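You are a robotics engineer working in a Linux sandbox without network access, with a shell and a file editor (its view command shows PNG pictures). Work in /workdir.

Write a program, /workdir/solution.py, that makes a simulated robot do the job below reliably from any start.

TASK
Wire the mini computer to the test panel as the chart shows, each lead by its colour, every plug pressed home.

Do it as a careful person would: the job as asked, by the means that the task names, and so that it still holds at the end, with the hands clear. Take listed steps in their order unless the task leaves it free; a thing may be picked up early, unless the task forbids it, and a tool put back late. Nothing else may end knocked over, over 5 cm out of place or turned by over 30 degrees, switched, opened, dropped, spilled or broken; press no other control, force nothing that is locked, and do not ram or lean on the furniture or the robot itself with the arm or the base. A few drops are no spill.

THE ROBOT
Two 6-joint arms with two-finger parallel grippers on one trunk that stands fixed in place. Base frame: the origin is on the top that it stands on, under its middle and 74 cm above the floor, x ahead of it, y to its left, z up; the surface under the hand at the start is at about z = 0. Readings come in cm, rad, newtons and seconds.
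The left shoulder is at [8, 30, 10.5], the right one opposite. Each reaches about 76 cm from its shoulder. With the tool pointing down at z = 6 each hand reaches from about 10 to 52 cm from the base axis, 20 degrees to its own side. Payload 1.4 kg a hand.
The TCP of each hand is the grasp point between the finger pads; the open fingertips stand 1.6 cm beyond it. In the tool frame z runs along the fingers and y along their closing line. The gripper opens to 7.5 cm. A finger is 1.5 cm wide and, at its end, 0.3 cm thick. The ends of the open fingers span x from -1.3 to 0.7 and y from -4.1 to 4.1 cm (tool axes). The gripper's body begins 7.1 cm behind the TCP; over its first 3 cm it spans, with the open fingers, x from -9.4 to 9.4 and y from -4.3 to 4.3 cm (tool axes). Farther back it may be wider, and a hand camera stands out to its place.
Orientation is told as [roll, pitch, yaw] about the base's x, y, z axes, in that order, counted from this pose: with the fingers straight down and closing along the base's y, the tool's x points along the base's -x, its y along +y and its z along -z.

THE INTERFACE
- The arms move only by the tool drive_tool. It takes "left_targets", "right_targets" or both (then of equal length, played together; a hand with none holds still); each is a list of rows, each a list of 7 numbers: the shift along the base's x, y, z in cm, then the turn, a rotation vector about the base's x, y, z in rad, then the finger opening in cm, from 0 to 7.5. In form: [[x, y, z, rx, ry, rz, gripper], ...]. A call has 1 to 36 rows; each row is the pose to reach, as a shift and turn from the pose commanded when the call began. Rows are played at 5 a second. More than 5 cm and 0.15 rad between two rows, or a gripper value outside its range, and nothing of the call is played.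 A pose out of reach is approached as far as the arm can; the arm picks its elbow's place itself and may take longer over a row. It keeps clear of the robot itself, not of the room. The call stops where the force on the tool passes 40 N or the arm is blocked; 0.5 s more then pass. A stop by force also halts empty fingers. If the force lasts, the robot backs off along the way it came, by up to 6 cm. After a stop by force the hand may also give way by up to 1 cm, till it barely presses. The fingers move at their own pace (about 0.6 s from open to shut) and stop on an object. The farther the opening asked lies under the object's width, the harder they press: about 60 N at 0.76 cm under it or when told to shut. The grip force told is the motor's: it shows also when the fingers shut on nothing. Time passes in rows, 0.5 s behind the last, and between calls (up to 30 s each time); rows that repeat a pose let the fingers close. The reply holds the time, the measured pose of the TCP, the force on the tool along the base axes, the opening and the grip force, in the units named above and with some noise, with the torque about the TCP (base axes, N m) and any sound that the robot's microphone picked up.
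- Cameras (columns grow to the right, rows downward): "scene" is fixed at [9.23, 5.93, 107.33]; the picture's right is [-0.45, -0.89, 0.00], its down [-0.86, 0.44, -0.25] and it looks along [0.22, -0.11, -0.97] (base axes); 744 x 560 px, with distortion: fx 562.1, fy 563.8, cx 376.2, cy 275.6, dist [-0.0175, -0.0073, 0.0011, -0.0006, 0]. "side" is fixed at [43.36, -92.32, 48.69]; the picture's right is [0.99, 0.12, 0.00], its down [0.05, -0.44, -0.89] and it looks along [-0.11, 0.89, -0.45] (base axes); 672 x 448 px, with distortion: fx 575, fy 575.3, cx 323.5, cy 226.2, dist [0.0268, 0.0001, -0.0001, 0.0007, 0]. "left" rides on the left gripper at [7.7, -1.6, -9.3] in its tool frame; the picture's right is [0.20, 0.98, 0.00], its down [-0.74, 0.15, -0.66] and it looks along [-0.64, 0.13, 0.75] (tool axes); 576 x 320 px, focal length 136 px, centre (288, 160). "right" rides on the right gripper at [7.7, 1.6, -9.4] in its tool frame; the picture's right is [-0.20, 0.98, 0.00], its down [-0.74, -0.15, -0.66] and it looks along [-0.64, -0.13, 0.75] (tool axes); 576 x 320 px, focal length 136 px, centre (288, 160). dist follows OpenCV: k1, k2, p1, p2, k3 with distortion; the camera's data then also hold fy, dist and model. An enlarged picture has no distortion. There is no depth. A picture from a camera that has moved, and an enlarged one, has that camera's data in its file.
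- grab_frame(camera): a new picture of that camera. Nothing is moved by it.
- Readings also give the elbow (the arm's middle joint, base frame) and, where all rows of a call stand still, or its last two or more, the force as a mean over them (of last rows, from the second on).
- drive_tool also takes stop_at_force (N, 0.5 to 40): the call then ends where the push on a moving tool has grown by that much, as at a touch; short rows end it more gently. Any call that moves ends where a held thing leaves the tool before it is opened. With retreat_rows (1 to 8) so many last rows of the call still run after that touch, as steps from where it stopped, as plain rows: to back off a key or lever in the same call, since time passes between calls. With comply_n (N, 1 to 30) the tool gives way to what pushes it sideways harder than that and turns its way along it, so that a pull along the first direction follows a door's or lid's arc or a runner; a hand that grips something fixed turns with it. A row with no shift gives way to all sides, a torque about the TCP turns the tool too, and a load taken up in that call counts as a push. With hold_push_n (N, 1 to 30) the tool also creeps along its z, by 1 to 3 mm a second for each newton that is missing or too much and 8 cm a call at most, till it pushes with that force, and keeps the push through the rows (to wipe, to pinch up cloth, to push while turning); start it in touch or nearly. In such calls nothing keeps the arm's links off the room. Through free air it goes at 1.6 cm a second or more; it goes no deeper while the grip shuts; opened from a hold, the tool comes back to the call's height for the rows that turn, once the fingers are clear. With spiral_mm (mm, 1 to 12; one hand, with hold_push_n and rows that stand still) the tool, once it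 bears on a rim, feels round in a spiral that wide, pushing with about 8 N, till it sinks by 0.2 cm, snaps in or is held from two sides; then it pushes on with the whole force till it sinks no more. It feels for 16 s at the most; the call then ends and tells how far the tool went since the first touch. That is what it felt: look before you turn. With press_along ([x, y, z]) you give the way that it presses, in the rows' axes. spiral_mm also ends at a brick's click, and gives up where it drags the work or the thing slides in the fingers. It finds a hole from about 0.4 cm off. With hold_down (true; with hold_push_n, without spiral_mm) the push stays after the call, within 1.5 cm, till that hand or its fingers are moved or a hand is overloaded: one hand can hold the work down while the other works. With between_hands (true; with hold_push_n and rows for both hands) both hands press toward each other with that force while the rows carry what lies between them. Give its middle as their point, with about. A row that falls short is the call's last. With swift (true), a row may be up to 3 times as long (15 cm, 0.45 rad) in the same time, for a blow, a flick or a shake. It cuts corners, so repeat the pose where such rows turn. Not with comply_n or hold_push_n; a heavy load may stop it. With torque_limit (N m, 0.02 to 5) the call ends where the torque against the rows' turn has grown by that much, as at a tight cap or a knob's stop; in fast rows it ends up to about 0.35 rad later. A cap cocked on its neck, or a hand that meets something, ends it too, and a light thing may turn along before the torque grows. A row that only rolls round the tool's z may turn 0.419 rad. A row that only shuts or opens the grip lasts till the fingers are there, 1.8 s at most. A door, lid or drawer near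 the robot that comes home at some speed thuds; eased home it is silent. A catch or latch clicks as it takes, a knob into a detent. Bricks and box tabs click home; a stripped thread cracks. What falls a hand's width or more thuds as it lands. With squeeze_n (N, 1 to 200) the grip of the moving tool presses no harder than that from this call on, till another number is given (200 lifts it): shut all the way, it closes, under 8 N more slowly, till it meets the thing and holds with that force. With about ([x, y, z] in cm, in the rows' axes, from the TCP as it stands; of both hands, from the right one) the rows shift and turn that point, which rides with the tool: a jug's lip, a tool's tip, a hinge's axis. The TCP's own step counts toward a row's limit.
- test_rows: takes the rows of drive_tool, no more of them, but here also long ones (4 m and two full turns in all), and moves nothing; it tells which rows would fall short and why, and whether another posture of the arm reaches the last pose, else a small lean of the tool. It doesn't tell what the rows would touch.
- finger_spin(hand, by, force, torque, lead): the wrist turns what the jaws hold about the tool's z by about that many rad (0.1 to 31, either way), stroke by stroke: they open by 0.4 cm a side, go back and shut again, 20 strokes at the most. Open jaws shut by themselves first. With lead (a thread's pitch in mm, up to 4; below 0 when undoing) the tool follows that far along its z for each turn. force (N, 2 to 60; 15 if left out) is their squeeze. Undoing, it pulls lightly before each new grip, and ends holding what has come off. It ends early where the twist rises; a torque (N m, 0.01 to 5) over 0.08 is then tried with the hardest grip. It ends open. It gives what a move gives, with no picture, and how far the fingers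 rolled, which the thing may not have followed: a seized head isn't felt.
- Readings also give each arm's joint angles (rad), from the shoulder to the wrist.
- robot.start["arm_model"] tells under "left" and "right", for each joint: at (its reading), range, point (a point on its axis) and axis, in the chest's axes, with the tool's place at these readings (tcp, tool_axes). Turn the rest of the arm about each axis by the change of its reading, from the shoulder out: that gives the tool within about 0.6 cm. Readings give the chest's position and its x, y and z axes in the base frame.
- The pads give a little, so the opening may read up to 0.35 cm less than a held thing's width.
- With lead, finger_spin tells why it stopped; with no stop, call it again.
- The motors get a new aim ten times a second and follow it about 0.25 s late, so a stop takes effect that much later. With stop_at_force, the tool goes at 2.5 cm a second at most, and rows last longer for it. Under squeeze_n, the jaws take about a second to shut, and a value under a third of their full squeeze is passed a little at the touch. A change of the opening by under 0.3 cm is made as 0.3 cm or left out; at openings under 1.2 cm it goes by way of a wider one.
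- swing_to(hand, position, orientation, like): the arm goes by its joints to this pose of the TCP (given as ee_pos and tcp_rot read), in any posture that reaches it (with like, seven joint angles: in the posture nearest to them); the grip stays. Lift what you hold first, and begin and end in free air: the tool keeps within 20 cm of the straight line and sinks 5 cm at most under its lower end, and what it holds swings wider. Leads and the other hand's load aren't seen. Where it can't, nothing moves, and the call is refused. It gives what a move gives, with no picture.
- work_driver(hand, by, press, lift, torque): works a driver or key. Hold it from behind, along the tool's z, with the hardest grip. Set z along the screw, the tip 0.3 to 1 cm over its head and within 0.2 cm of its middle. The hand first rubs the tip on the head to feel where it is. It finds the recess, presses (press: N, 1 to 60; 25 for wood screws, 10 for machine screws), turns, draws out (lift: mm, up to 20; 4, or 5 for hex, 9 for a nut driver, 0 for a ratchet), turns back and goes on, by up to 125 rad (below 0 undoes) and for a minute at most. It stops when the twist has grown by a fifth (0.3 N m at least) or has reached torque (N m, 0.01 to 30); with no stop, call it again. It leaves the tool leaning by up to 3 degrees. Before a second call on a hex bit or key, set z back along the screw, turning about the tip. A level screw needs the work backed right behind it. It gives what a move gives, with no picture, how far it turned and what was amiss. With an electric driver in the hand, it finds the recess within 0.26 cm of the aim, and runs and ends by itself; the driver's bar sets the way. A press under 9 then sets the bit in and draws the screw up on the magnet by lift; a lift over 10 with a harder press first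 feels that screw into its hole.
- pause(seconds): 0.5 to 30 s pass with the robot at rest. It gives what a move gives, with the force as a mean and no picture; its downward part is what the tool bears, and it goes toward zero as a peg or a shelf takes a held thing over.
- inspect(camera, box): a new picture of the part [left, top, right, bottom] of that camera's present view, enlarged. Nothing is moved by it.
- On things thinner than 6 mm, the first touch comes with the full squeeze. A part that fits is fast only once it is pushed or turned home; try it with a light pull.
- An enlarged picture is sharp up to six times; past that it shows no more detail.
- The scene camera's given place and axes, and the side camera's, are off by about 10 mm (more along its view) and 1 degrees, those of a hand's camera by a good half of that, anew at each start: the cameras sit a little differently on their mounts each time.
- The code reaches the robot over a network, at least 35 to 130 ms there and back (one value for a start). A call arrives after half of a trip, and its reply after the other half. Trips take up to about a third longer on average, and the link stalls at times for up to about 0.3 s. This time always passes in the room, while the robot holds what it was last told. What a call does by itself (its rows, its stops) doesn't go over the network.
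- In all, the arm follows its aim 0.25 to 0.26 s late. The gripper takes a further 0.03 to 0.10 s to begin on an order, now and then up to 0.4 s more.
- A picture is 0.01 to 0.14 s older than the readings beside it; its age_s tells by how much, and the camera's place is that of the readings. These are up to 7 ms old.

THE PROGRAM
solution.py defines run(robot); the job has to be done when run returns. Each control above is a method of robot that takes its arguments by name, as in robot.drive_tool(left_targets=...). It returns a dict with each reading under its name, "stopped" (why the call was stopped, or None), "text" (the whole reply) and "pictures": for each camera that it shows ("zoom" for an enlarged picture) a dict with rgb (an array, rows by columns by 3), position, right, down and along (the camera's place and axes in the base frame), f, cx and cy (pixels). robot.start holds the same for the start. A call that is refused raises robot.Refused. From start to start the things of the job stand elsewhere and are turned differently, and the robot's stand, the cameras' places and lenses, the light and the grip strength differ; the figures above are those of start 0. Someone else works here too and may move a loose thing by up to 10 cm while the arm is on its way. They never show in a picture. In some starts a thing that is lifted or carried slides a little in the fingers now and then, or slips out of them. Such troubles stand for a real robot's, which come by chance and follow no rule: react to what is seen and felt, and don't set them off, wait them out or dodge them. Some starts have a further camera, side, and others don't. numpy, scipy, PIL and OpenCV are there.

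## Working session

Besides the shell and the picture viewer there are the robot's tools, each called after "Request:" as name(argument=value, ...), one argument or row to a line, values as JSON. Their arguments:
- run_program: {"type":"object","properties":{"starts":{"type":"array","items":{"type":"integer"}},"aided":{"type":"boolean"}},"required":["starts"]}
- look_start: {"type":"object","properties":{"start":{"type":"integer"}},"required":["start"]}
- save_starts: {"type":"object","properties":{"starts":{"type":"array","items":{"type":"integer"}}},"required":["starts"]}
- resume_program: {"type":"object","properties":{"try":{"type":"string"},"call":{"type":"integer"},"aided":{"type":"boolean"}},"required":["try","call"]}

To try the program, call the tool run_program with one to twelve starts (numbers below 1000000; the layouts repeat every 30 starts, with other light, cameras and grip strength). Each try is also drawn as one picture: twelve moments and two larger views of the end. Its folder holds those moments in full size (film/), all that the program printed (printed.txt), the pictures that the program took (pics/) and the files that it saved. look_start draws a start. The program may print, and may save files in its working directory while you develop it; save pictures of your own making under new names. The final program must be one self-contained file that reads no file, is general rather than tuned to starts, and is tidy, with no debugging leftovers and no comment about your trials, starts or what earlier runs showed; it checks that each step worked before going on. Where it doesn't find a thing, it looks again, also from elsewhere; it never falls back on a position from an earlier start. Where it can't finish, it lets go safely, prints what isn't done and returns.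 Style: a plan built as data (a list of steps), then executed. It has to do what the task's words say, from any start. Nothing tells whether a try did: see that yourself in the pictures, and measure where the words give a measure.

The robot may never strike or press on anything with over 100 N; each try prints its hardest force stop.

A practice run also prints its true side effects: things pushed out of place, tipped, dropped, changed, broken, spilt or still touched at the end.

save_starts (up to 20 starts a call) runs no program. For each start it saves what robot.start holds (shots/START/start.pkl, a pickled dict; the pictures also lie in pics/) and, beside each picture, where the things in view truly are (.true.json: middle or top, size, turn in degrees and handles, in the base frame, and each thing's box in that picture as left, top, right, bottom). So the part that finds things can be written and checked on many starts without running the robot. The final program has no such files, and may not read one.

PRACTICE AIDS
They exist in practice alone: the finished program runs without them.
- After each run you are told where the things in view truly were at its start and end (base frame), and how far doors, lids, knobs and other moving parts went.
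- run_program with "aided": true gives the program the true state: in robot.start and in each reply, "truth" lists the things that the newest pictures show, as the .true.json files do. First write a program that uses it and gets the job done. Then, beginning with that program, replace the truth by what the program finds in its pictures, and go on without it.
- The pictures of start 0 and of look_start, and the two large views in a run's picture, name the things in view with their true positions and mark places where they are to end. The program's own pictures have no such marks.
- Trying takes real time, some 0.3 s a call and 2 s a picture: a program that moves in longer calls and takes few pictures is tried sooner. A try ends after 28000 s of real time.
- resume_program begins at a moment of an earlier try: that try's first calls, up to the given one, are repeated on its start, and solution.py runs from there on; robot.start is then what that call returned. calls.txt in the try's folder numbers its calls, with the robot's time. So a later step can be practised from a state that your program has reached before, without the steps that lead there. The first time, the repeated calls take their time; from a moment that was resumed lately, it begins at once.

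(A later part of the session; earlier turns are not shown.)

```bash
cd /workdir; sed -n 1,300p src/f_hand.py
```

```text
# ---------------------------------------------------------------- one hand's skills

LEAN = .46              # the fingers lean forward by this much, so that they clear the case when the plug is home
GRIP_SLACK = 1.3        # the fingers open at least this much wider than what they are to take
SOCKET_HEIGHT = 4.55
WALL, PARTS = 33, -18   # how far it is from the computer's middle to the wall, and from the panel's to the spare parts
# Where a held plug is measured, with the mat behind it: its tip's depth in the socket, and how far it points down.
STANDS = [(-10.5, .36), (-9.5, .44), (-8.5, .5), (-7.5, .56)]
# Where the hand looks for plugs: x, the shift outwards, z, pitch and the turn outwards.
LOOKOUTS = [(33, 0, 13, 0, 0), (20, -1, 12, .15, .3), (19, -14, 12, .15, .4), (27, -10, 13, .1, 0), (28, 5, 13, .1, 0),
            (36, 6, 13, 0, 0), (36, -7, 13, 0, 0), (30, -20, 13, 0, 0)]
# The way that a cord takes from its socket: backwards, and towards the middle of the bench.
CORD_RUN = np.array([[-3, 0], [-5, 0], [-7, 0], [-9, .2], [-11, .7], [-13.5, 2], [-15.5, 4], [-17, 7], [-17.5, 10]])
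LEAD_SPAN = 57          # a plug may be taken this far from the socket that holds the lead's other end
# Where the tip is aimed, to the left and above the socket's middle, at one try after another.
AIMS = [(0, 0), (0, 0), (0, .2), (0, -.2), (0, 0), (0, .2), (.2, 0), (-.2, 0)]


def raised(pose, height):
    return frame([0, 0, height]) @ pose


def above(tool, height):
    """The pose drawn back upwards, in the plane between the fingers."""
    across = tool[:3, 1]
    return frame(height * unit(np.array([0, 0, 1]) - across * across[2])) @ tool


def pinch(width, lean=LEAN, skew=0., roll=0.):
    """The tool's pose over a spot on the mat, where it holds something of this width that lies along x."""
    tool = frame([-.26, 0, .6 * abs(np.sin(lean))], tool_axes(0, -lean, 0)) @ frame([0, 0, -FINGER[0][0]])
    return level([0, 0, abs(np.sin(roll)) * width / 2], skew) @ frame(axes=turn([roll, 0, 0])) @ tool


def opening_for(width, grasp):
    return width + GRIP_SLACK + abs(grasp[0, 1])


def gripper_points(opening):
    """Points on the outside of the fingers, their rail and the camera, in tool axes."""
    sections = np.array([[[x, side * (opening / 2 + outer), z] for x in np.linspace(front, back, 3) for side in (-1, 1)]
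                         for z, front, back, _, outer in FINGER])
    fingers = np.linspace(sections[:-1], sections[1:], 4).reshape(-1, 3)
    body = [[x, y, z] for x, z, half in ((1, -7, 4.4), (-9.4, -6.5, 4.4), (9.4, -8, 3.5)) for y in (-half, 0, half)]
    return np.r_[fingers, body]


class Hand(Arm):
    """An arm, the device on its side and what it knows of the plugs there."""

    def __init__(self, robot, name, face, sockets):
        super().__init__(robot, name)
        self.face, self.sockets = face, sockets
        self.other = None           # the other hand
        self.square = 0.            # the way that the device faces
        self.device = None          # the face's pose, set level and square
        self.face_pose = None       # the face's pose as the readings last had it
        self.seated = set()         # the colours that are plugged in
        self.proud = {}             # by colour: how far a plug that is in its socket sticks out
        self.attempts = collections.Counter()       # by colour: how often it was set out to plug it in
        self.patience = dict.fromkeys(sockets, 16)  # by colour: how many more times its lead may be reached for
        self.laid = []              # the colours in the order in which their leads were laid down
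        self.beds = []              # colour and pose of each plug as it was laid down
        self.lying = {}             # by colour: a loose plug's pose and the overhead picture that showed it
        self.maps = []              # the overhead pictures of the last survey
        self.fresh = False          # that survey covered the mat, and nothing was touched since
        self.misses = []            # colour and place of each grasp that failed
        self.aims = {colour: itertools.cycle(AIMS) for colour in sockets}
        self.floors = [0.]          # the heights at which the readings had the mat, by the plugs seen from close by
        self.on_edge = False        # the plug last seen from close by lay rolled onto an edge
        self.load = None            # the plug whose lead is in the fingers, and the tool's pose over it as it lay
        self.held = None            # the pose, in tool axes, of a plug that is held for plugging in

    def undone(self):
        return [colour for colour in self.sockets if colour not in self.seated or colour in self.proud]

    # -- moving about

    def clears(self, tool, opening, seated=None):
        """Whether the hand at this pose stays off the device, the plugs in it and what stands beside it."""
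        points = gripper_points(opening)
        x, y, z = apply(inverse(self.device) @ tool, points).T
        hits = (x > -.4) & (np.abs(y) < self.face.half_width + 1.3) & (z < FACE_TOP + .6)
        if self.side > 0:
            wrist = apply(tool, [-4.6, 0, -16.6])
            motor = wrist + 11 * unit((wrist - self.chain.points[0]) * [1, 1, 0]) + [0, 2.3, 0]
            hits |= np.maximum(y, apply(inverse(self.device), motor)[1]) > WALL
        else:
            hits |= (y < PARTS) & (points[:, 2] < -5) & (z + SOCKET_HEIGHT < np.clip(x + 24, 0, 7))
        for colour in self.seated if seated is None else seated:
            hits |= (x > -5.7) & (np.abs(y - self.face.places[self.sockets[colour]]) < 2) & (z < 1.2)
        return not hits.any()

    def suits(self, tool, opening, margin):
        return self.clears(tool, opening) and self.chain.reaches(tool, margin) and self.chain.reaches(above(tool, 5), 0)

    def rise(self):
        if self.aim[2, 3] < 9:
            self.go(above(self.aim, 10.5 - self.aim[2, 3]))

    def withdraw(self, height=6):
        """Takes what is held up off the mat and back from the device."""
        lifted = above(self.aim, height) if self.aim[2, 3] < 3.5 else self.aim
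        self.go(lifted, frame([min(0, self.device[0, 3] - 7.5 - lifted[0, 3]), 0, 0]) @ lifted, step=2.5)

    def park(self):
        self.rise()
        self.go(frame([26, self.side * 32, 13], tool_axes(0, 0, 0)))

    # -- looking

    def calibrate(self):
        """Measures the mat's colour and where the fingers are in the hand's camera."""
        for yaw in (1.3, 1., 1.5):
            self.go(frame([30, self.side * 30, 13], tool_axes(0, 0, 0)),
                    frame([24, self.side * 22, 11], tool_axes(0, .29, -self.side * yaw)))
            shots = []
            for opening, zoom in ((7.5, 2.7), (2., 6.)):
                self.grip(opening)
                view = self.look(apply(self.pose, [0, 0, -.3]), zoom, [])
                self.mat = view.mat = self.mat if shots else mat_colour(view)
                shots.append((view, self.gap))
            in_camera, share = fit_fingers(shots, self.as_read)
            LOG('fingers', share, self.mat)  #dev
            if share > .5:
                self.in_camera = in_camera
                return
        raise Setback('the fingers are not to be made out')

    def face_views(self):
        """Views of the row of sockets from one place after another; each tells anew, by the labels, where the device is."""
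        self.rise()
        self.opening = 7.5
        front = 33 if self.device is None else min(33, self.device[0, 3] - 7.5)
        for back, shift in ((0, 0), (3, -8), (3, 6), (6, 0)):
            x, y = front - back, self.face.side_of_bench + self.side * shift
            self.go(frame([x, y, 18], tool_axes(0, -.45, 0)))
            guess = frame([x + 8, y, SOCKET_HEIGHT])
            view = self.look(guess[:3, 3], 2.)
            pose, count = self.face.fit(view, self.face.search(view, inverse(view.pose) @ guess)[1])
            if count > .85 * len(self.face.letters):
                self.face_pose = view.pose @ pose
                upright = turn([0, 0, self.square]) @ self.face_pose[:3, :3].T
                place = self.pose[:3, 3] + upright @ (self.face_pose - self.pose)[:3, 3]
                self.device = level([*place[:2], SOCKET_HEIGHT], self.square)
                LOG('face', count, untwist(self.face_pose), untwist(self.device))  #dev
                yield view

    def find_device(self):
        if next(self.face_views(), None) is None:
            raise Setback('the sockets are not to be seen')

    def square_up(self):
        """The two devices stand in one line, which tells the way that they face better than an arm's readings do."""
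        x, y = self.side * (self.device - self.other.device)[:2, 3]
        self.square = np.arctan2(-x, y)
        self.device = level(self.device[:3, 3], self.square)

    def seating(self, view, plug):
        """The share of a plug's outline that is seen at its socket, how far it sticks out and how it is turned."""
        home = inverse(view.pose) @ self.mouth(plug)
        pose, share = max((plug.fit(view, home @ frame([x, 0, 0]), [.3, .1, .03, .01, .01, .06], (4, 3, 2))
                           for x in (0, -.35, -.7)), key=lambda fit: fit[1])
        plug.note(view, pose, share)  #dev
        depth, *_, yaw = untwist(inverse(home) @ pose)
        LOG('check', plug.colour, share, depth, 57 * yaw)  #dev
        return share, -depth, yaw

    def check_plugs(self, play):
        """Looks whether the plugs that went in are still there, straight and home to within so much play."""
        seen = {}
        for view in self.face_views():
            for colour in sorted(self.seated):
                seen[colour] = max(seen.get(colour, ()), self.seating(view, PLUGS[colour]))
            if all(share > .3 for share, _, _ in seen.values()):
                break
        if len(seen) < len(self.seated):
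            raise Setback('the sockets are not to be seen')
        self.popped = False
        self.seated = {colour for colour in seen if seen[colour][0] > .3}
        self.proud = {colour: out for colour, (share, out, yaw) in seen.items()
                      if share > .3 and max(out / play, abs(yaw) / .07) > 1 + 12 * play * (1 - share)}

    def off_cord(self, colour, points):
        """How far points on the mat are from the way that this colour's cord takes once it is plugged in."""
        points = apply(inverse(self.device @ self.face.socket(self.sockets[colour])), points)[..., None, :2]
        return np.linalg.norm(CORD_RUN * [1, -self.side] - points, axis=-1).min(-1)

    def missed(self, colour, place):
        return sum(other == colour and np.linalg.norm((spot - place)[:2]) < 2 for other, spot in self.misses)

    def survey(self, wanted, least):
        """Looks for the loose plugs from one lookout after another, at least so many, till the wanted ones are found."""
        self.rise()
        self.opening, self.maps = 7.5, []
        self.lying = {colour: found for colour, found in self.lying.items() if colour not in wanted}
        sure = {colour: .36 if colour in wanted else .55 for colour in self.sockets if colour not in self.seated}
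        middle = (self.device[1, 3] + self.side * 36) / 2
        for x, shift, z, pitch, yaw in LOOKOUTS:
            self.go(frame([min(x, self.device[0, 3] - 4.5), middle + self.side * shift, z],
                          tool_axes(0, pitch, self.side * yaw)))
            view = self.look(apply(self.pose, [4, 0, 1.6]), 1.6)
            top = view.overhead([6, middle - 28], [50, middle + 28], .5, .1)
            self.maps.append(top)
            marks = []  #dev
            for colour in sure:
                for score, pose in PLUGS[colour].search(view, top):
                    ahead, across, _ = apply(inverse(self.device) @ pose, MIDDLE)
                    score *= .85 ** self.missed(colour, apply(pose, MIDDLE))
                    if score > sure[colour]:
                        score *= np.interp(len(PLUGS[colour].trace(top, pose)), [2, 4, 16], [.8, .9, 1])
                    if score > sure[colour] and (ahead < .8 or abs(across) > self.face.half_width):
                        sure[colour], self.lying[colour] = score, (pose, top)
                        marks += list(PLUGS[colour].outline(view, inverse(view.pose) @ pose, 2)[2])  #dev
            NOTE('survey', view, marks)  #dev
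            if len(self.maps) >= least and all(sure[colour] > .55 for colour in wanted):
                break
        self.fresh = len(self.maps) > 1
        LOG('survey', len(self.maps), *['%s %.2f (%.1f %.1f) %d' % (c, sure[c], *apply(self.lying[c][0], MIDDLE)[:2], np.degrees(heading(self.lying[c][0]))) for c in sure if c in self.lying])  #dev

    def locate(self, plug, anew=False):
        """A loose plug's pose and the overhead picture that showed it."""
        if plug.colour not in self.lying or (anew and not self.fresh):
            self.survey([plug.colour], 2 if anew else 1)
        if plug.colour not in self.lying:
            raise Setback('the plug is not to be seen')
        return self.lying[plug.colour]

    def sight(self, plug, spot, by_cord, zoom, reach):
        """Finds the spot under a plug or its cord again, from close by."""
        view = self.look(spot[:3, 3], zoom)
        if by_cord:
            sure, spot = plug.refind_cord(view, spot, reach)
        else:
            sure, pose = plug.either_way(lambda shape: shape.refind(view, spot, reach))
            roll = np.arctan2(pose[2, 1], pose[2, 2])
            spot, self.on_edge = rolled(pose, -roll) @ plug.underside, abs(roll) > .3
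            LOG('roll', 57 * roll)  #dev
            if zoom > 4 and sure > .75 and not plug.glossy:
                self.floors.append(spot[2, 3])
            if zoom > 4 and self.seated:
                near = min(self.off_cord(colour, spot[:3, 3]) for colour in self.seated)
                if plug.overhung(view, spot) > np.interp(near, [3, 6], [.68, .9]):
                    raise Setback('another cord hangs over the plug')
        LOG('cord' if by_cord else 'lying', sure, spot[:3, 3], Rotation.from_matrix(spot[:3, :3]).as_euler('xyz', True))  #dev
        if sure < .34:
            raise Setback('the lead is not where it was')
        return spot

    # -- taking hold and letting go

    def choose(self, spot, width, grasps, margin=.1):
        """The first of these grasps at a spot that the hand can take, or None."""
        for grasp in grasps:
            tool = spot @ grasp
            if self.suits(tool, opening_for(width, grasp), margin) and self.admits(above(tool, 9), raised(tool, -.3)):
                return grasp
        return None

    def hover(self, tool):
        for _ in range(3):
            if self.distance(above(tool, 1.9)) < .6 and abs((inverse(tool) @ self.pose)[1, 3]) < .25:
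                return
            self.ease(above(tool, 1.9))

    def set_down(self, plug, spot, by_cord, grasp):
        """Takes a last look from close above and sets the open fingers on the mat; gives the true spot."""
        for _ in range(3):
            self.ease(above(spot @ grasp, 1.9))
            spot = self.sight(plug, spot, by_cord, 5., 1.4)
            self.hover(spot @ grasp)
            self.ease(raised(spot @ grasp, -.25), learn=0)
            high = (self.pose - spot @ grasp)[2, 3]
            if high > .3: LOG('HIGH', high)  #dev
            if plug.glossy and not by_cord and .3 < high < .75:
                spot = raised(spot, high)
            elif high < .75:
                return spot
        raise Setback('the fingers do not get down beside the lead')

    def seize(self, plug, spot, by_cord, grasp, others):
        """Closes the fingers on a plug or its cord, by this grasp or a similar one of the others; gives the true spot."""
        width = CORD if by_cord else plug.width
        lay, top = self.lying.pop(plug.colour)
        beside = top.read(plug.room(top), apply(spot, [[0, side * (width / 2 + 1.3), 0] for side in (-1, 1)])).min()
        self.misses.append((plug.colour, spot[:3, 3]))
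        self.patience[plug.colour] -= 1
        self.fresh, self.opening = False, opening_for(width, grasp)
        self.go(above(spot @ grasp, 9), above(spot @ grasp, 4.5))
        spot = self.sight(plug, raised(spot, np.median(self.floors)), by_cord, 3., 4.)
        grasp = self.choose(spot, width, [other for other in others if np.linalg.norm(difference(other, grasp)[3:]) < .65], .07)
        if grasp is None:
            raise Setback('the lead is out of reach there')
        self.opening = opening_for(width, grasp)
        if beside > .9 and abs(grasp[2, 1]) < .1 and self.clears(spot @ grasp, self.opening + 1):
            self.opening += 1
        LOG('grasp', tool_angles(grasp[:3, :3]), beside, self.opening - width)  #dev
        spot = self.set_down(plug, spot, by_cord, grasp)
```

```bash
cd /workdir; sed -n 300,600p src/f_hand.py; cat src/g_job.py
```

```text
        spot = self.set_down(plug, spot, by_cord, grasp)
        self.grip(0.)
        if by_cord and self.gap < .16:
            self.let_go(width)
            self.ease(raised(spot @ grasp, -.7), learn=0)
            self.grip(0.)
        LOG('grip', self.gap - width, (inverse(spot @ grasp) @ self.pose)[:3, 3])  #dev
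        least = .09 if by_cord else plug.height - .2
        most = width + (.14 if by_cord else .45 if self.on_edge else -.01) + width * abs(grasp[2, 1]) / 2
        if not least < self.gap < most:
            self.let_go(width)
            raise Setback('the fingers did not close on the lead alone')
        if not by_cord:
            lay = spot @ inverse(plug.underside)
        self.misses = [miss for miss in self.misses if miss[0] != plug.colour]
        self.load = plug, inverse(level([*lay[:2, 3], plug.height / 2], heading(lay))) @ self.pose
        return spot

    def let_go(self, width=0.):
        self.load = None
        self.grip(min(max(self.gap, width) + GRIP_SLACK, 7.5))

    def bed_costs(self, beds, coming):
        """For each of these poses of the held plug: how crowded it is, how much it tangles the leads and how far it is."""
        plug, hold = self.load
        points = np.array([apply(bed, np.arange(-4.5, .6, 1.)[:, None] * [1, 0, 0]) for bed in beds])
        room = np.min([top.read(plug.room(top), points) for top in self.maps], (0, 2))
        moves = np.array([difference(bed @ hold, self.pose) for bed in beds])
        costs = (.08 * np.linalg.norm(moves[:, :2], axis=1) + .15 * np.abs(moves[:, 5]) * np.linalg.norm(hold[:2, 3])
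                 + 3 * np.clip(2.2 - room, 0, None) - np.minimum(room, 3.5))
        share = np.linspace(0, 1, 15)[:, None]
        behind = [-4, 0, 0] - share * [24, 0, 0]
        courses = (np.array([apply(bed, behind) for bed in beds]) * (1 - share)
                   + apply(self.pose @ inverse(hold), behind) * share)
        for pose, _ in self.lying.values():
            costs += 1.5 * np.clip(2.5 - np.linalg.norm((courses - apply(pose, MIDDLE))[..., :2], axis=2).min(1), 0, None)
        for earlier in [bed for colour, bed in self.beds if colour == plug.colour]:
            costs += 2.5 * np.exp([-np.sum((difference(bed, earlier) / [6, 6, 6, 1, 1, .6]) ** 2) for bed in beds])
        for colour in self.seated.union(coming):
            costs += 2 * np.clip(3.5 - self.off_cord(colour, points).min(1), 0, None)
            costs += self.side * (apply(inverse(self.device), points[:, 0])[:, 1] - self.face.places[self.sockets[colour]]) < 0
        if plug.colour in self.other.seated:
            anchor = (self.other.device @ self.other.face.socket(self.other.sockets[plug.colour]))[:3, 3]
            return costs + 5 * np.clip(np.linalg.norm(points[:, 0] - anchor, axis=1) - LEAD_SPAN, 0, None)
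        return costs + .3 * np.clip(self.side * (points[:, 0, 1] - self.mouth(plug)[1, 3]) - 8, 0, None)

    def choose_bed(self, coming, grasps):
        """Where the tool has to go for its plug to lie free and in easy reach, also of these further grasps."""
        plug, hold = self.load
        beds = [level([self.device[0, 3] - back, self.side * y, plug.height / 2], self.side * yaw)
                for back in np.arange(6.5, 19, 1.5) for y in np.arange(12, 45, 2.) for yaw in (.35, .6, .85, 1.1, 1.35, 1.6)]
        slack = frame([0, -self.side * max(0, np.linalg.norm(hold[:2, 3]) - 7) / 2, 0])
        costs = self.bed_costs(beds, coming)
        for i in np.argsort(costs):
            tool = slack @ beds[i] @ hold
            if (self.suits(frame([.7, 0, 0]) @ beds[i] @ plug.underside @ pinch(plug.width), plug.width + 3, .25)
                    and all(self.suits(beds[i] @ grasp, 2.5, .15) for grasp in grasps)
                    and self.suits(tool, 3., .07) and self.admits(raised(tool, 6), tool)):
                LOG('bed', apply(beds[i], MIDDLE), np.degrees(heading(beds[i])), costs[i])  #dev
                return tool
        LOG('bed none')  #dev
        return frame([self.device[0, 3] - 10, self.aim[1, 3], hold[2, 3] + plug.height / 2], self.aim[:3, :3])

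    def lay_down(self, coming=(), grasps=()):
        """Lays the plug that hangs in the fingers on a free part of the mat, clear of the cords of the coming colours."""
        plug, hold = self.load
        height = min(5 + .4 * np.linalg.norm(hold[:2, 3]), 10)
        self.withdraw(height)
        tool = self.choose_bed(coming, grasps)
        self.go(raised(tool, height), raised(tool, .6), step=2.5)
        LOG('laid', self.gap)  #dev
        self.laid.append(plug.colour)
        self.beds.append((plug.colour, tool @ inverse(hold)))
        self.let_go()

    def recover(self):
        """After a setback: lays down what is held, or else lets go of it, and lifts the hand clear."""
        self.trim = np.zeros(6)
        if self.load and self.gap > .05:
            with contextlib.suppress(Setback, self.robot.Refused):
                self.lay_down()
        with contextlib.suppress(Setback, self.robot.Refused):
            if self.opening == 0:
                self.let_go()
            self.rise()

    # -- making a plug easy to take

    def shift(self, plug, coming=()):
        """Lifts a plug by its body or else by its cord, however the hand gets at it, and lays it where it is easy to take."""
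        pose, top = self.locate(plug, anew=True)
        spots = [pose @ plug.underside] + plug.trace(top, pose)[1:]
        NOTE('trace', top, top.project(apply(inverse(top.pose), np.array([s[:3, 3] for s in spots]))))  #dev
        room = top.read(plug.room(top), np.array([spot[:3, 3] for spot in spots]))
        options = []
        for i, spot in enumerate(spots):
            width = CORD if i else plug.width
            cost = (i > 0) + .25 * i + 7 * max(0, width / 2 + 1.3 - room[i]) + 5 * self.missed(plug.colour, spot[:3, 3])
            ways = sorted((1.5 * abs(lean) + 4 * abs(skew) + (40 if i else 6) * abs(roll), lean, skew + flip, roll)
                          for flip in (0, np.pi) for lean in (0, .23, -.23, .46, -.46) for skew in (0, .3, -.3)
                          for roll in (0, .18, -.18, .32, -.32))
            grasps = [pinch(width, *way[1:]) for way in ways]
            options += [(cost + way[0], i, width, grasp, grasps) for way, grasp in zip(ways, grasps)]
        for _, i, width, grasp, others in sorted(options, key=lambda option: option[0]):
            if self.choose(spots[i], width, [grasp]) is not None:
                LOG('SHIFT', plug.colour, i, room[i])  #dev
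                self.seize(plug, spots[i], i > 0, grasp, others)
                return self.lay_down(coming)
        self.misses.append((plug.colour, spots[0][:3, 3]))
        del self.lying[plug.colour]
        raise Setback('the lead is out of reach')

    def sweep(self, perch):
        """Joint angles that roll the held plug, from this pose, about its length as far as the wrist goes."""
        hold, path = self.load[1], []
        joints = self.chain.posture(perch @ hold)[0]
        for angle in np.arange(0, 1.55, .1):
            tool = rolled(perch, self.side * angle) @ hold
            joints, missed = self.chain.backward(tool, joints)
            if missed > .3 or self.chain.cramped(tool, .05) or not self.clears(tool, 1.):
                break
            path.append(joints)
        return path

    def roll_over(self):
        """Twists the cord of the plug that is held on its side, by more than the quarter turn since it springs back."""
        plug, hold = self.load
        lay, neck = self.pose @ inverse(hold), frame([-2.9, 0, 0]) @ hold
        wound = [frame([0, 0, .25], turn([-self.side * angle, 0, 0])) for angle in (.55, .4)]
        starts = [lay @ wind @ neck for wind in wound]
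        start = next((start for start in starts if self.suits(start, 2.5, .03) and self.admits(start)), None)
        if start is not None:
            self.let_go()
            self.go(raised(lay @ neck, .4), start, step=1.)
            self.ease(start, learn=0)
            self.grip(0.)
            LOG('neck', self.gap)  #dev
            if not .09 < self.gap < .85:
                raise Setback('the fingers did not close on the cord')
            self.load = plug, neck
            perches = [level([self.device[0, 3] - back, lay[1, 3] + self.side * out, 9], self.side * yaw)
                       for back in (4, 6, 8) for out in (0, -4, -8, 3) for yaw in (-.8, -.4, 0, .4, .8)]
            path = max((self.sweep(perch) for perch in perches), key=len)
            LOG('sweep', len(path), untwist(self.chain.forward(path[0])[0] @ inverse(neck)))  #dev
            self.withdraw()
            self.play(path + path[-1:] + path[::-1])
        self.lay_down(grasps=[wound[0] @ frame([-2.9, 0, 0]) @ plug.underside @ pinch(plug.width)])

    def pick(self, plug):
        """Takes a plug by the grasp that it is plugged in with, if it lies so that the hand can; tells whether it did."""
        spot = self.locate(plug)[0] @ plug.underside
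        grasps = [pinch(plug.width, LEAN, skew) for skew in (0, .15, -.15, .3, -.3, .45, -.45)]
        self.rise()
        grasp = None if self.missed(plug.colour, spot[:3, 3]) else self.choose(spot, plug.width, grasps)
        if grasp is None:
            return False
        spot = self.seize(plug, spot, False, grasp, grasps)
        if self.gap > plug.width or (plug.on_side and self.gap < (plug.width + plug.height) / 2 - .08):
            LOG('ONSIDE')  #dev
            self.roll_over()
            return False
        ahead = unit(self.pose[:3, :3].T @ spot[:3, 0] * [1, 0, 1])
        place = (inverse(self.pose) @ spot)[:3, 3] * [1, 0, 1]
        self.held = frame(place, np.c_[ahead, [0, 1, 0], np.cross(ahead, [0, 1, 0])]) @ inverse(plug.underside)
        return True

    # -- plugging in

    def measure_held(self, plug):
        """Measures how the plug sits between the fingers; it may have slid."""
        fingers = finger_parts(self.gap)
        near = fingers[3:] if inverse(self.in_camera)[1, 3] < 0 else fingers[:3]
        view = self.look(apply(self.pose @ self.held, MIDDLE), 6., fingers if plug.glossy else near)
        slides = [(0, 0, 0)] + [(x, z, pitch) for x in (0, -.5, .5) for z in (0, -.4, .3) for pitch in (0, -.25, .25)][1:]
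        best, agreed = self.in_camera @ self.held, .25
        for x, z, pitch in slides:
            guess = self.in_camera @ self.held @ frame(MIDDLE) @ twist([x, 0, z, 0, pitch, 0]) @ frame(-MIDDLE)
            pose, share = plug.fit(view, guess, [.1, .01, .04, .01, .015, .01], (12, 8, 5, 3, 2, 2))
            if share - .1 * any((x, z, pitch)) > agreed:
                best, agreed = pose, share - .1 * any((x, z, pitch))
            if agreed > .5:
                break
        plug.note(view, best, agreed)  #dev
        LOG('held', agreed, untwist(inverse(self.held) @ inverse(self.in_camera) @ best) * [1, 1, 1, 57, 57, 57])  #dev
        self.held = inverse(self.in_camera) @ best
        return agreed

    def held_well(self):
        """Whether the plug is held near enough to level and with the fingers behind its front."""
        tool = inverse(self.held)
        LOG('corner', tool_angles(tool[:3, :3])[1] + LEAN, apply(tool, [FINGER[1][1], 0, FINGER[1][0]])[0])  #dev
        return -.25 < tool_angles(tool[:3, :3])[1] + LEAN < .33 and apply(tool, [FINGER[1][1], 0, FINGER[1][0]])[0] < .2

    def sight_socket(self, plug):
        view = self.look(apply(self.mouth(plug), [0, 0, .8]), 2.6)
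        view.hide([apply(self.in_camera @ self.held, points) for points in plug.parts], 2)
        guess = inverse(view.pose) @ self.face_pose
        pose, count = self.face.refit(view, guess)
        if count < 5:
            pose, count = self.face.fit(view, self.face.search(view, guess)[1])
        if count < 5:
            raise Setback('the labels are not to be seen')
        self.face_pose = view.pose @ pose
        LOG('sight', count)  #dev

    def mouth(self, plug):
        return self.face_pose @ self.face.socket(self.sockets[plug.colour])

    def tip(self, plug):
        """Where the held plug's tip is in the socket's frame."""
        tip = untwist(inverse(self.mouth(plug)) @ self.pose @ self.held @ frame([plug.tip_length, 0, 0]))
        LOG('tip', tip * [1, 1, 1, 57, 57, 57])  #dev
        return tip[:3]

    def at_socket(self, plug, depth, aim=(0, 0), dip=0.):
        """The tool's pose that puts the tip so deep into the socket, off its middle by aim and pointing down by dip."""
        return self.mouth(plug) @ twist([depth - plug.tip_length, *aim, 0, dip, 0]) @ inverse(self.held)

    def line_up(self, plug, aim, feel):
        """Sets the tip into the socket's mouth; tells whether it stands there straight.

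        The camera tells directions better than distances, so the tip is taken to be where it meets the face.
        """
        self.go(self.at_socket(plug, -2.5))
        self.sight_socket(plug)
        for leeway in (.17, .2, .25, .3):
            self.ease(self.at_socket(plug, -.8, aim))
            self.sight_socket(plug)
            for _ in range(3):
                if np.abs(self.tip(plug)[1:] - aim).max() < .12:
                    break
                self.ease(self.at_socket(plug, -.8, aim))
            self.ease(self.at_socket(plug, .45 if feel else .1, aim), learn=0)
            depth, *aside = self.tip(plug)
            if depth < -.2 or (feel and depth > .22):
                sight = apply(self.held, [plug.tip_length, 0, 0]) - inverse(self.in_camera)[:3, 3]
                self.held = frame(-depth * sight / (sight @ self.held[:3, 0])) @ self.held
                LOG('felt', depth)  #dev
            elif min(np.abs(np.subtract(aside, aim)).max(), np.abs(aside).max()) < leeway:
                return True
            feel = False
        return False

    def press_home(self, plug):
        """Pushes till the plug snaps in; tells whether it is home."""
        mouth, self.heard = self.mouth(plug), ''
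        for newtons, rows, shake in ((6, 8, 1), (28, 12, 0), (34, 12, .5)):
            self.press(newtons * mouth[:3, 0], mouth[:3, 3], rows, shake)
            depth = self.tip(plug)[0]
            if 'snap' in self.heard and newtons > 6:
                return True
            if newtons > 6 and depth < .25:
                return False
        agreed = self.measure_held(plug)
        self.sight_socket(plug)
        depth, *aside = self.tip(plug)
        return agreed > .55 and depth > plug.tip_length - .15 and np.abs(aside).max() < .3

    def leave_socket(self):
        self.let_go()
        self.go(frame([-1, 0, 3]) @ self.aim, frame([-2, 0, 6]) @ self.aim)

    def insert(self, plug):
        for again, aim in enumerate(itertools.islice(self.aims[plug.colour], 4)):
            self.withdraw()
            stands = [self.at_socket(plug, depth, (0, 1.8), dip) for depth, dip in STANDS]
            self.go(next((stand for stand in stands if self.chain.reaches(stand, .02)), stands[-1]))
            self.measure_held(plug)
            if not self.held_well():
                raise Setback('the plug sits askew in the fingers')
            if self.line_up(plug, aim, again or plug.glossy) and self.press_home(plug):
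                self.seated.add(plug.colour)
                LOG('DONE', plug.colour, self.heard)  #dev
                return self.leave_socket()
        raise Setback('the plug does not go in')

    def reseat(self, plug):
        """Takes hold of a plug that sticks out of its socket and presses it home."""
        self.rise()
        self.held, self.opening = inverse(plug.underside @ pinch(plug.width)), plug.width + GRIP_SLACK
        depth = plug.tip_length - self.proud[plug.colour]
        self.go(above(self.at_socket(plug, depth), 7), above(self.at_socket(plug, depth), 5))
        for height, learn in ((2.5, .7), (2.5, .7), (0, 0)):
            self.sight_socket(plug)
            self.ease(above(self.at_socket(plug, depth), height), learn)
        self.grip(0.)
        gripped = abs(self.gap - plug.width) < .3
        if gripped:
            self.press_home(plug)
        LOG('RESEAT', plug.colour, gripped, self.heard)  #dev
        self.leave_socket()
        if not gripped:
            raise Setback('the fingers did not close on the plug')


# ---------------------------------------------------------------- the job

# The wiring chart: for each lead, its socket on the computer and on the panel.
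CHART = {'black': ('POWER', 'SUPPLY'), 'green': ('VIDEO', 'SCREEN'), 'red': ('USB A', 'DISK'),
         'white': ('USB B', 'KEYS'), 'yellow': ('LAN', 'TEST NET')}

# A plug that seems to stick out by more than PLAY is not home; from DOUBT on, it is pressed once more all the same.
PLAY, DOUBT = .21, .1

# A step of the plan. Its action may give further steps, which are taken next; without a vital one the job ends.
Step = collections.namedtuple('Step', 'hand words action arguments tries vital', defaults=[(), 2, False])


def shuts_in(hand, first, later):
    """Whether the later plug lies where the hand can't take it once the first is plugged in."""
    plug = PLUGS[later]
    spot = hand.lying[later][0] @ plug.underside
    return (hand.off_cord(first, spot[:3, 3]) < 2.7
            or not hand.clears(frame([.5, 0, 0]) @ spot @ pinch(plug.width), 3., [first]))


def wiring_order(hand, colours):
    """The colours in the order in which the plugs and cords are least in each other's way."""
    costs = {}
    for first, later in itertools.permutations(colours, 2):
        places = [hand.side * hand.face.places[hand.sockets[colour]] for colour in (first, later)]
        cost = .2 * (places[0] > places[1]) + .7 * hand.attempts[first]
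        cost += next((colour == later for colour in reversed(hand.laid) if colour in (first, later)), False)
        if later in hand.lying:
            cost += np.clip(2 - hand.off_cord(first, apply(hand.lying[later][0], MIDDLE)) / 2.5, 0, 1)
            cost += 3 * shuts_in(hand, first, later)
        if first in hand.lying:
            pose, top = hand.lying[first]
            beside = np.array([[x, y, 0] for x in (-2.8, -1.5) for y in np.arange(-1.6, 1.7, .2)])
            cost += 1.5 * (top.read(PLUGS[later].likeness(top), apply(pose, beside)).max() > .7)
            cost += 3 * PLUGS[later].lies_over(PLUGS[first], top, pose)
        else:
            cost += 2
        costs[first, later] = cost
    return min(itertools.permutations(colours), key=lambda order: sum(costs[pair] for pair in itertools.combinations(order, 2)))


def connect(hand, plug):
    """Takes a plug, after laying it flat and within reach if need be, and presses it home."""
    hand.attempts[plug.colour] += 1
    for _ in range(8):
        if hand.popped or plug.colour in hand.seated or hand.patience[plug.colour] <= 0:
            return
        if hand.pick(plug):
            return hand.insert(plug)
        if hand.fresh:
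            hand.shift(plug)
        else:
            hand.locate(plug, anew=True)
    raise Setback('the plug does not come within reach')


def plan_wiring(hand, rounds):
    """Looks at the loose plugs and plans the next move."""
    if hand.popped:
        hand.check_plugs(PLAY)
    loose = [colour for colour in hand.sockets if colour not in hand.seated and hand.patience[colour] > 0]
    if not rounds or not loose:
        return []
    hand.survey(loose, 2)
    first, *rest = wiring_order(hand, loose)
    LOG('order', first, *rest)  #dev
    step = Step(hand, f'plug the {first} lead into {hand.sockets[first]}', connect, [PLUGS[first]])
    for i, colour in enumerate(rest):
        moves = hand.laid.count(colour) + sum(miss[0] == colour for miss in hand.misses)
        if colour in hand.lying and moves < 3 and shuts_in(hand, first, colour):
            step = Step(hand, f'make room at the {colour} plug', Hand.shift, [PLUGS[colour], [first, *rest[:i]]], tries=1)
    return [step, Step(hand, 'look at the loose plugs', plan_wiring, [rounds - 1])]


def plan_repairs(hand, rounds, play=PLAY):
    """Checks the plugs, and plans to press home those that stick out and to put back those that came out."""
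    hand.check_plugs(play)
    if not rounds or not hand.undone():
        return []
    return [*(Step(hand, f'press the {colour} plug home', Hand.reseat, [PLUGS[colour]], tries=1) for colour in hand.proud),
            Step(hand, 'look at the loose plugs', plan_wiring, [3]),
            Step(hand, 'check the plugs again', plan_repairs, [rounds - 1])]


def plan_job(left, right):
    plan = []
    for hand in (left, right):
        plan += [Step(hand, 'measure the fingers', Hand.calibrate, vital=True),
                 Step(hand, 'find the sockets', Hand.find_device, vital=True),
                 Step(hand, 'stand clear', Hand.park, vital=True)]
    for hand in (right, left):
        plan += [Step(hand, 'find the way that the device faces', Hand.square_up),
                 Step(hand, 'look at the loose plugs', plan_wiring, [13]),
                 Step(hand, 'check the plugs', plan_repairs, [3, PLAY if hand is right else DOUBT]),
                 Step(hand, 'stand clear', Hand.park, vital=True)]
    return plan + [Step(right, 'check the plugs once more', plan_repairs, [3, DOUBT]), Step(right, 'stand clear', Hand.park)]


def execute(robot, plan):
    plan = list(plan)
    while plan:
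        step = plan.pop(0)
        for _ in range(step.tries):
            try:
                LOG('STEP', step.hand.name, step.words, step.hand.reply['t'], 'wall', CLOCK())  #dev
                further = step.action(step.hand, *step.arguments)
                plan[:0] = further if isinstance(further, list) else []
                break
            except (Setback, robot.Refused) as setback:
                print(f'The {step.hand.name} hand was to {step.words}, but: {setback}')
                LOG('SETBACK', setback)  #dev
                step.hand.recover()
        else:
            if step.vital:
                return


def run(robot):
    begin()  #dev
    hands = [Hand(robot, name, face, {colour: sockets[end] for colour, sockets in CHART.items()})
             for end, (name, face) in enumerate([('left', COMPUTER), ('right', PANEL)])]
    hands[0].other, hands[1].other = hands[::-1]
    execute(robot, plan_job(*hands))
    undone = [f'the {colour} lead is not home in {hand.sockets[colour]}' for hand in hands for colour in hand.undone()]
    print('Not done: ' + '; '.join(undone) if undone else 'All ten plugs are home.')
```

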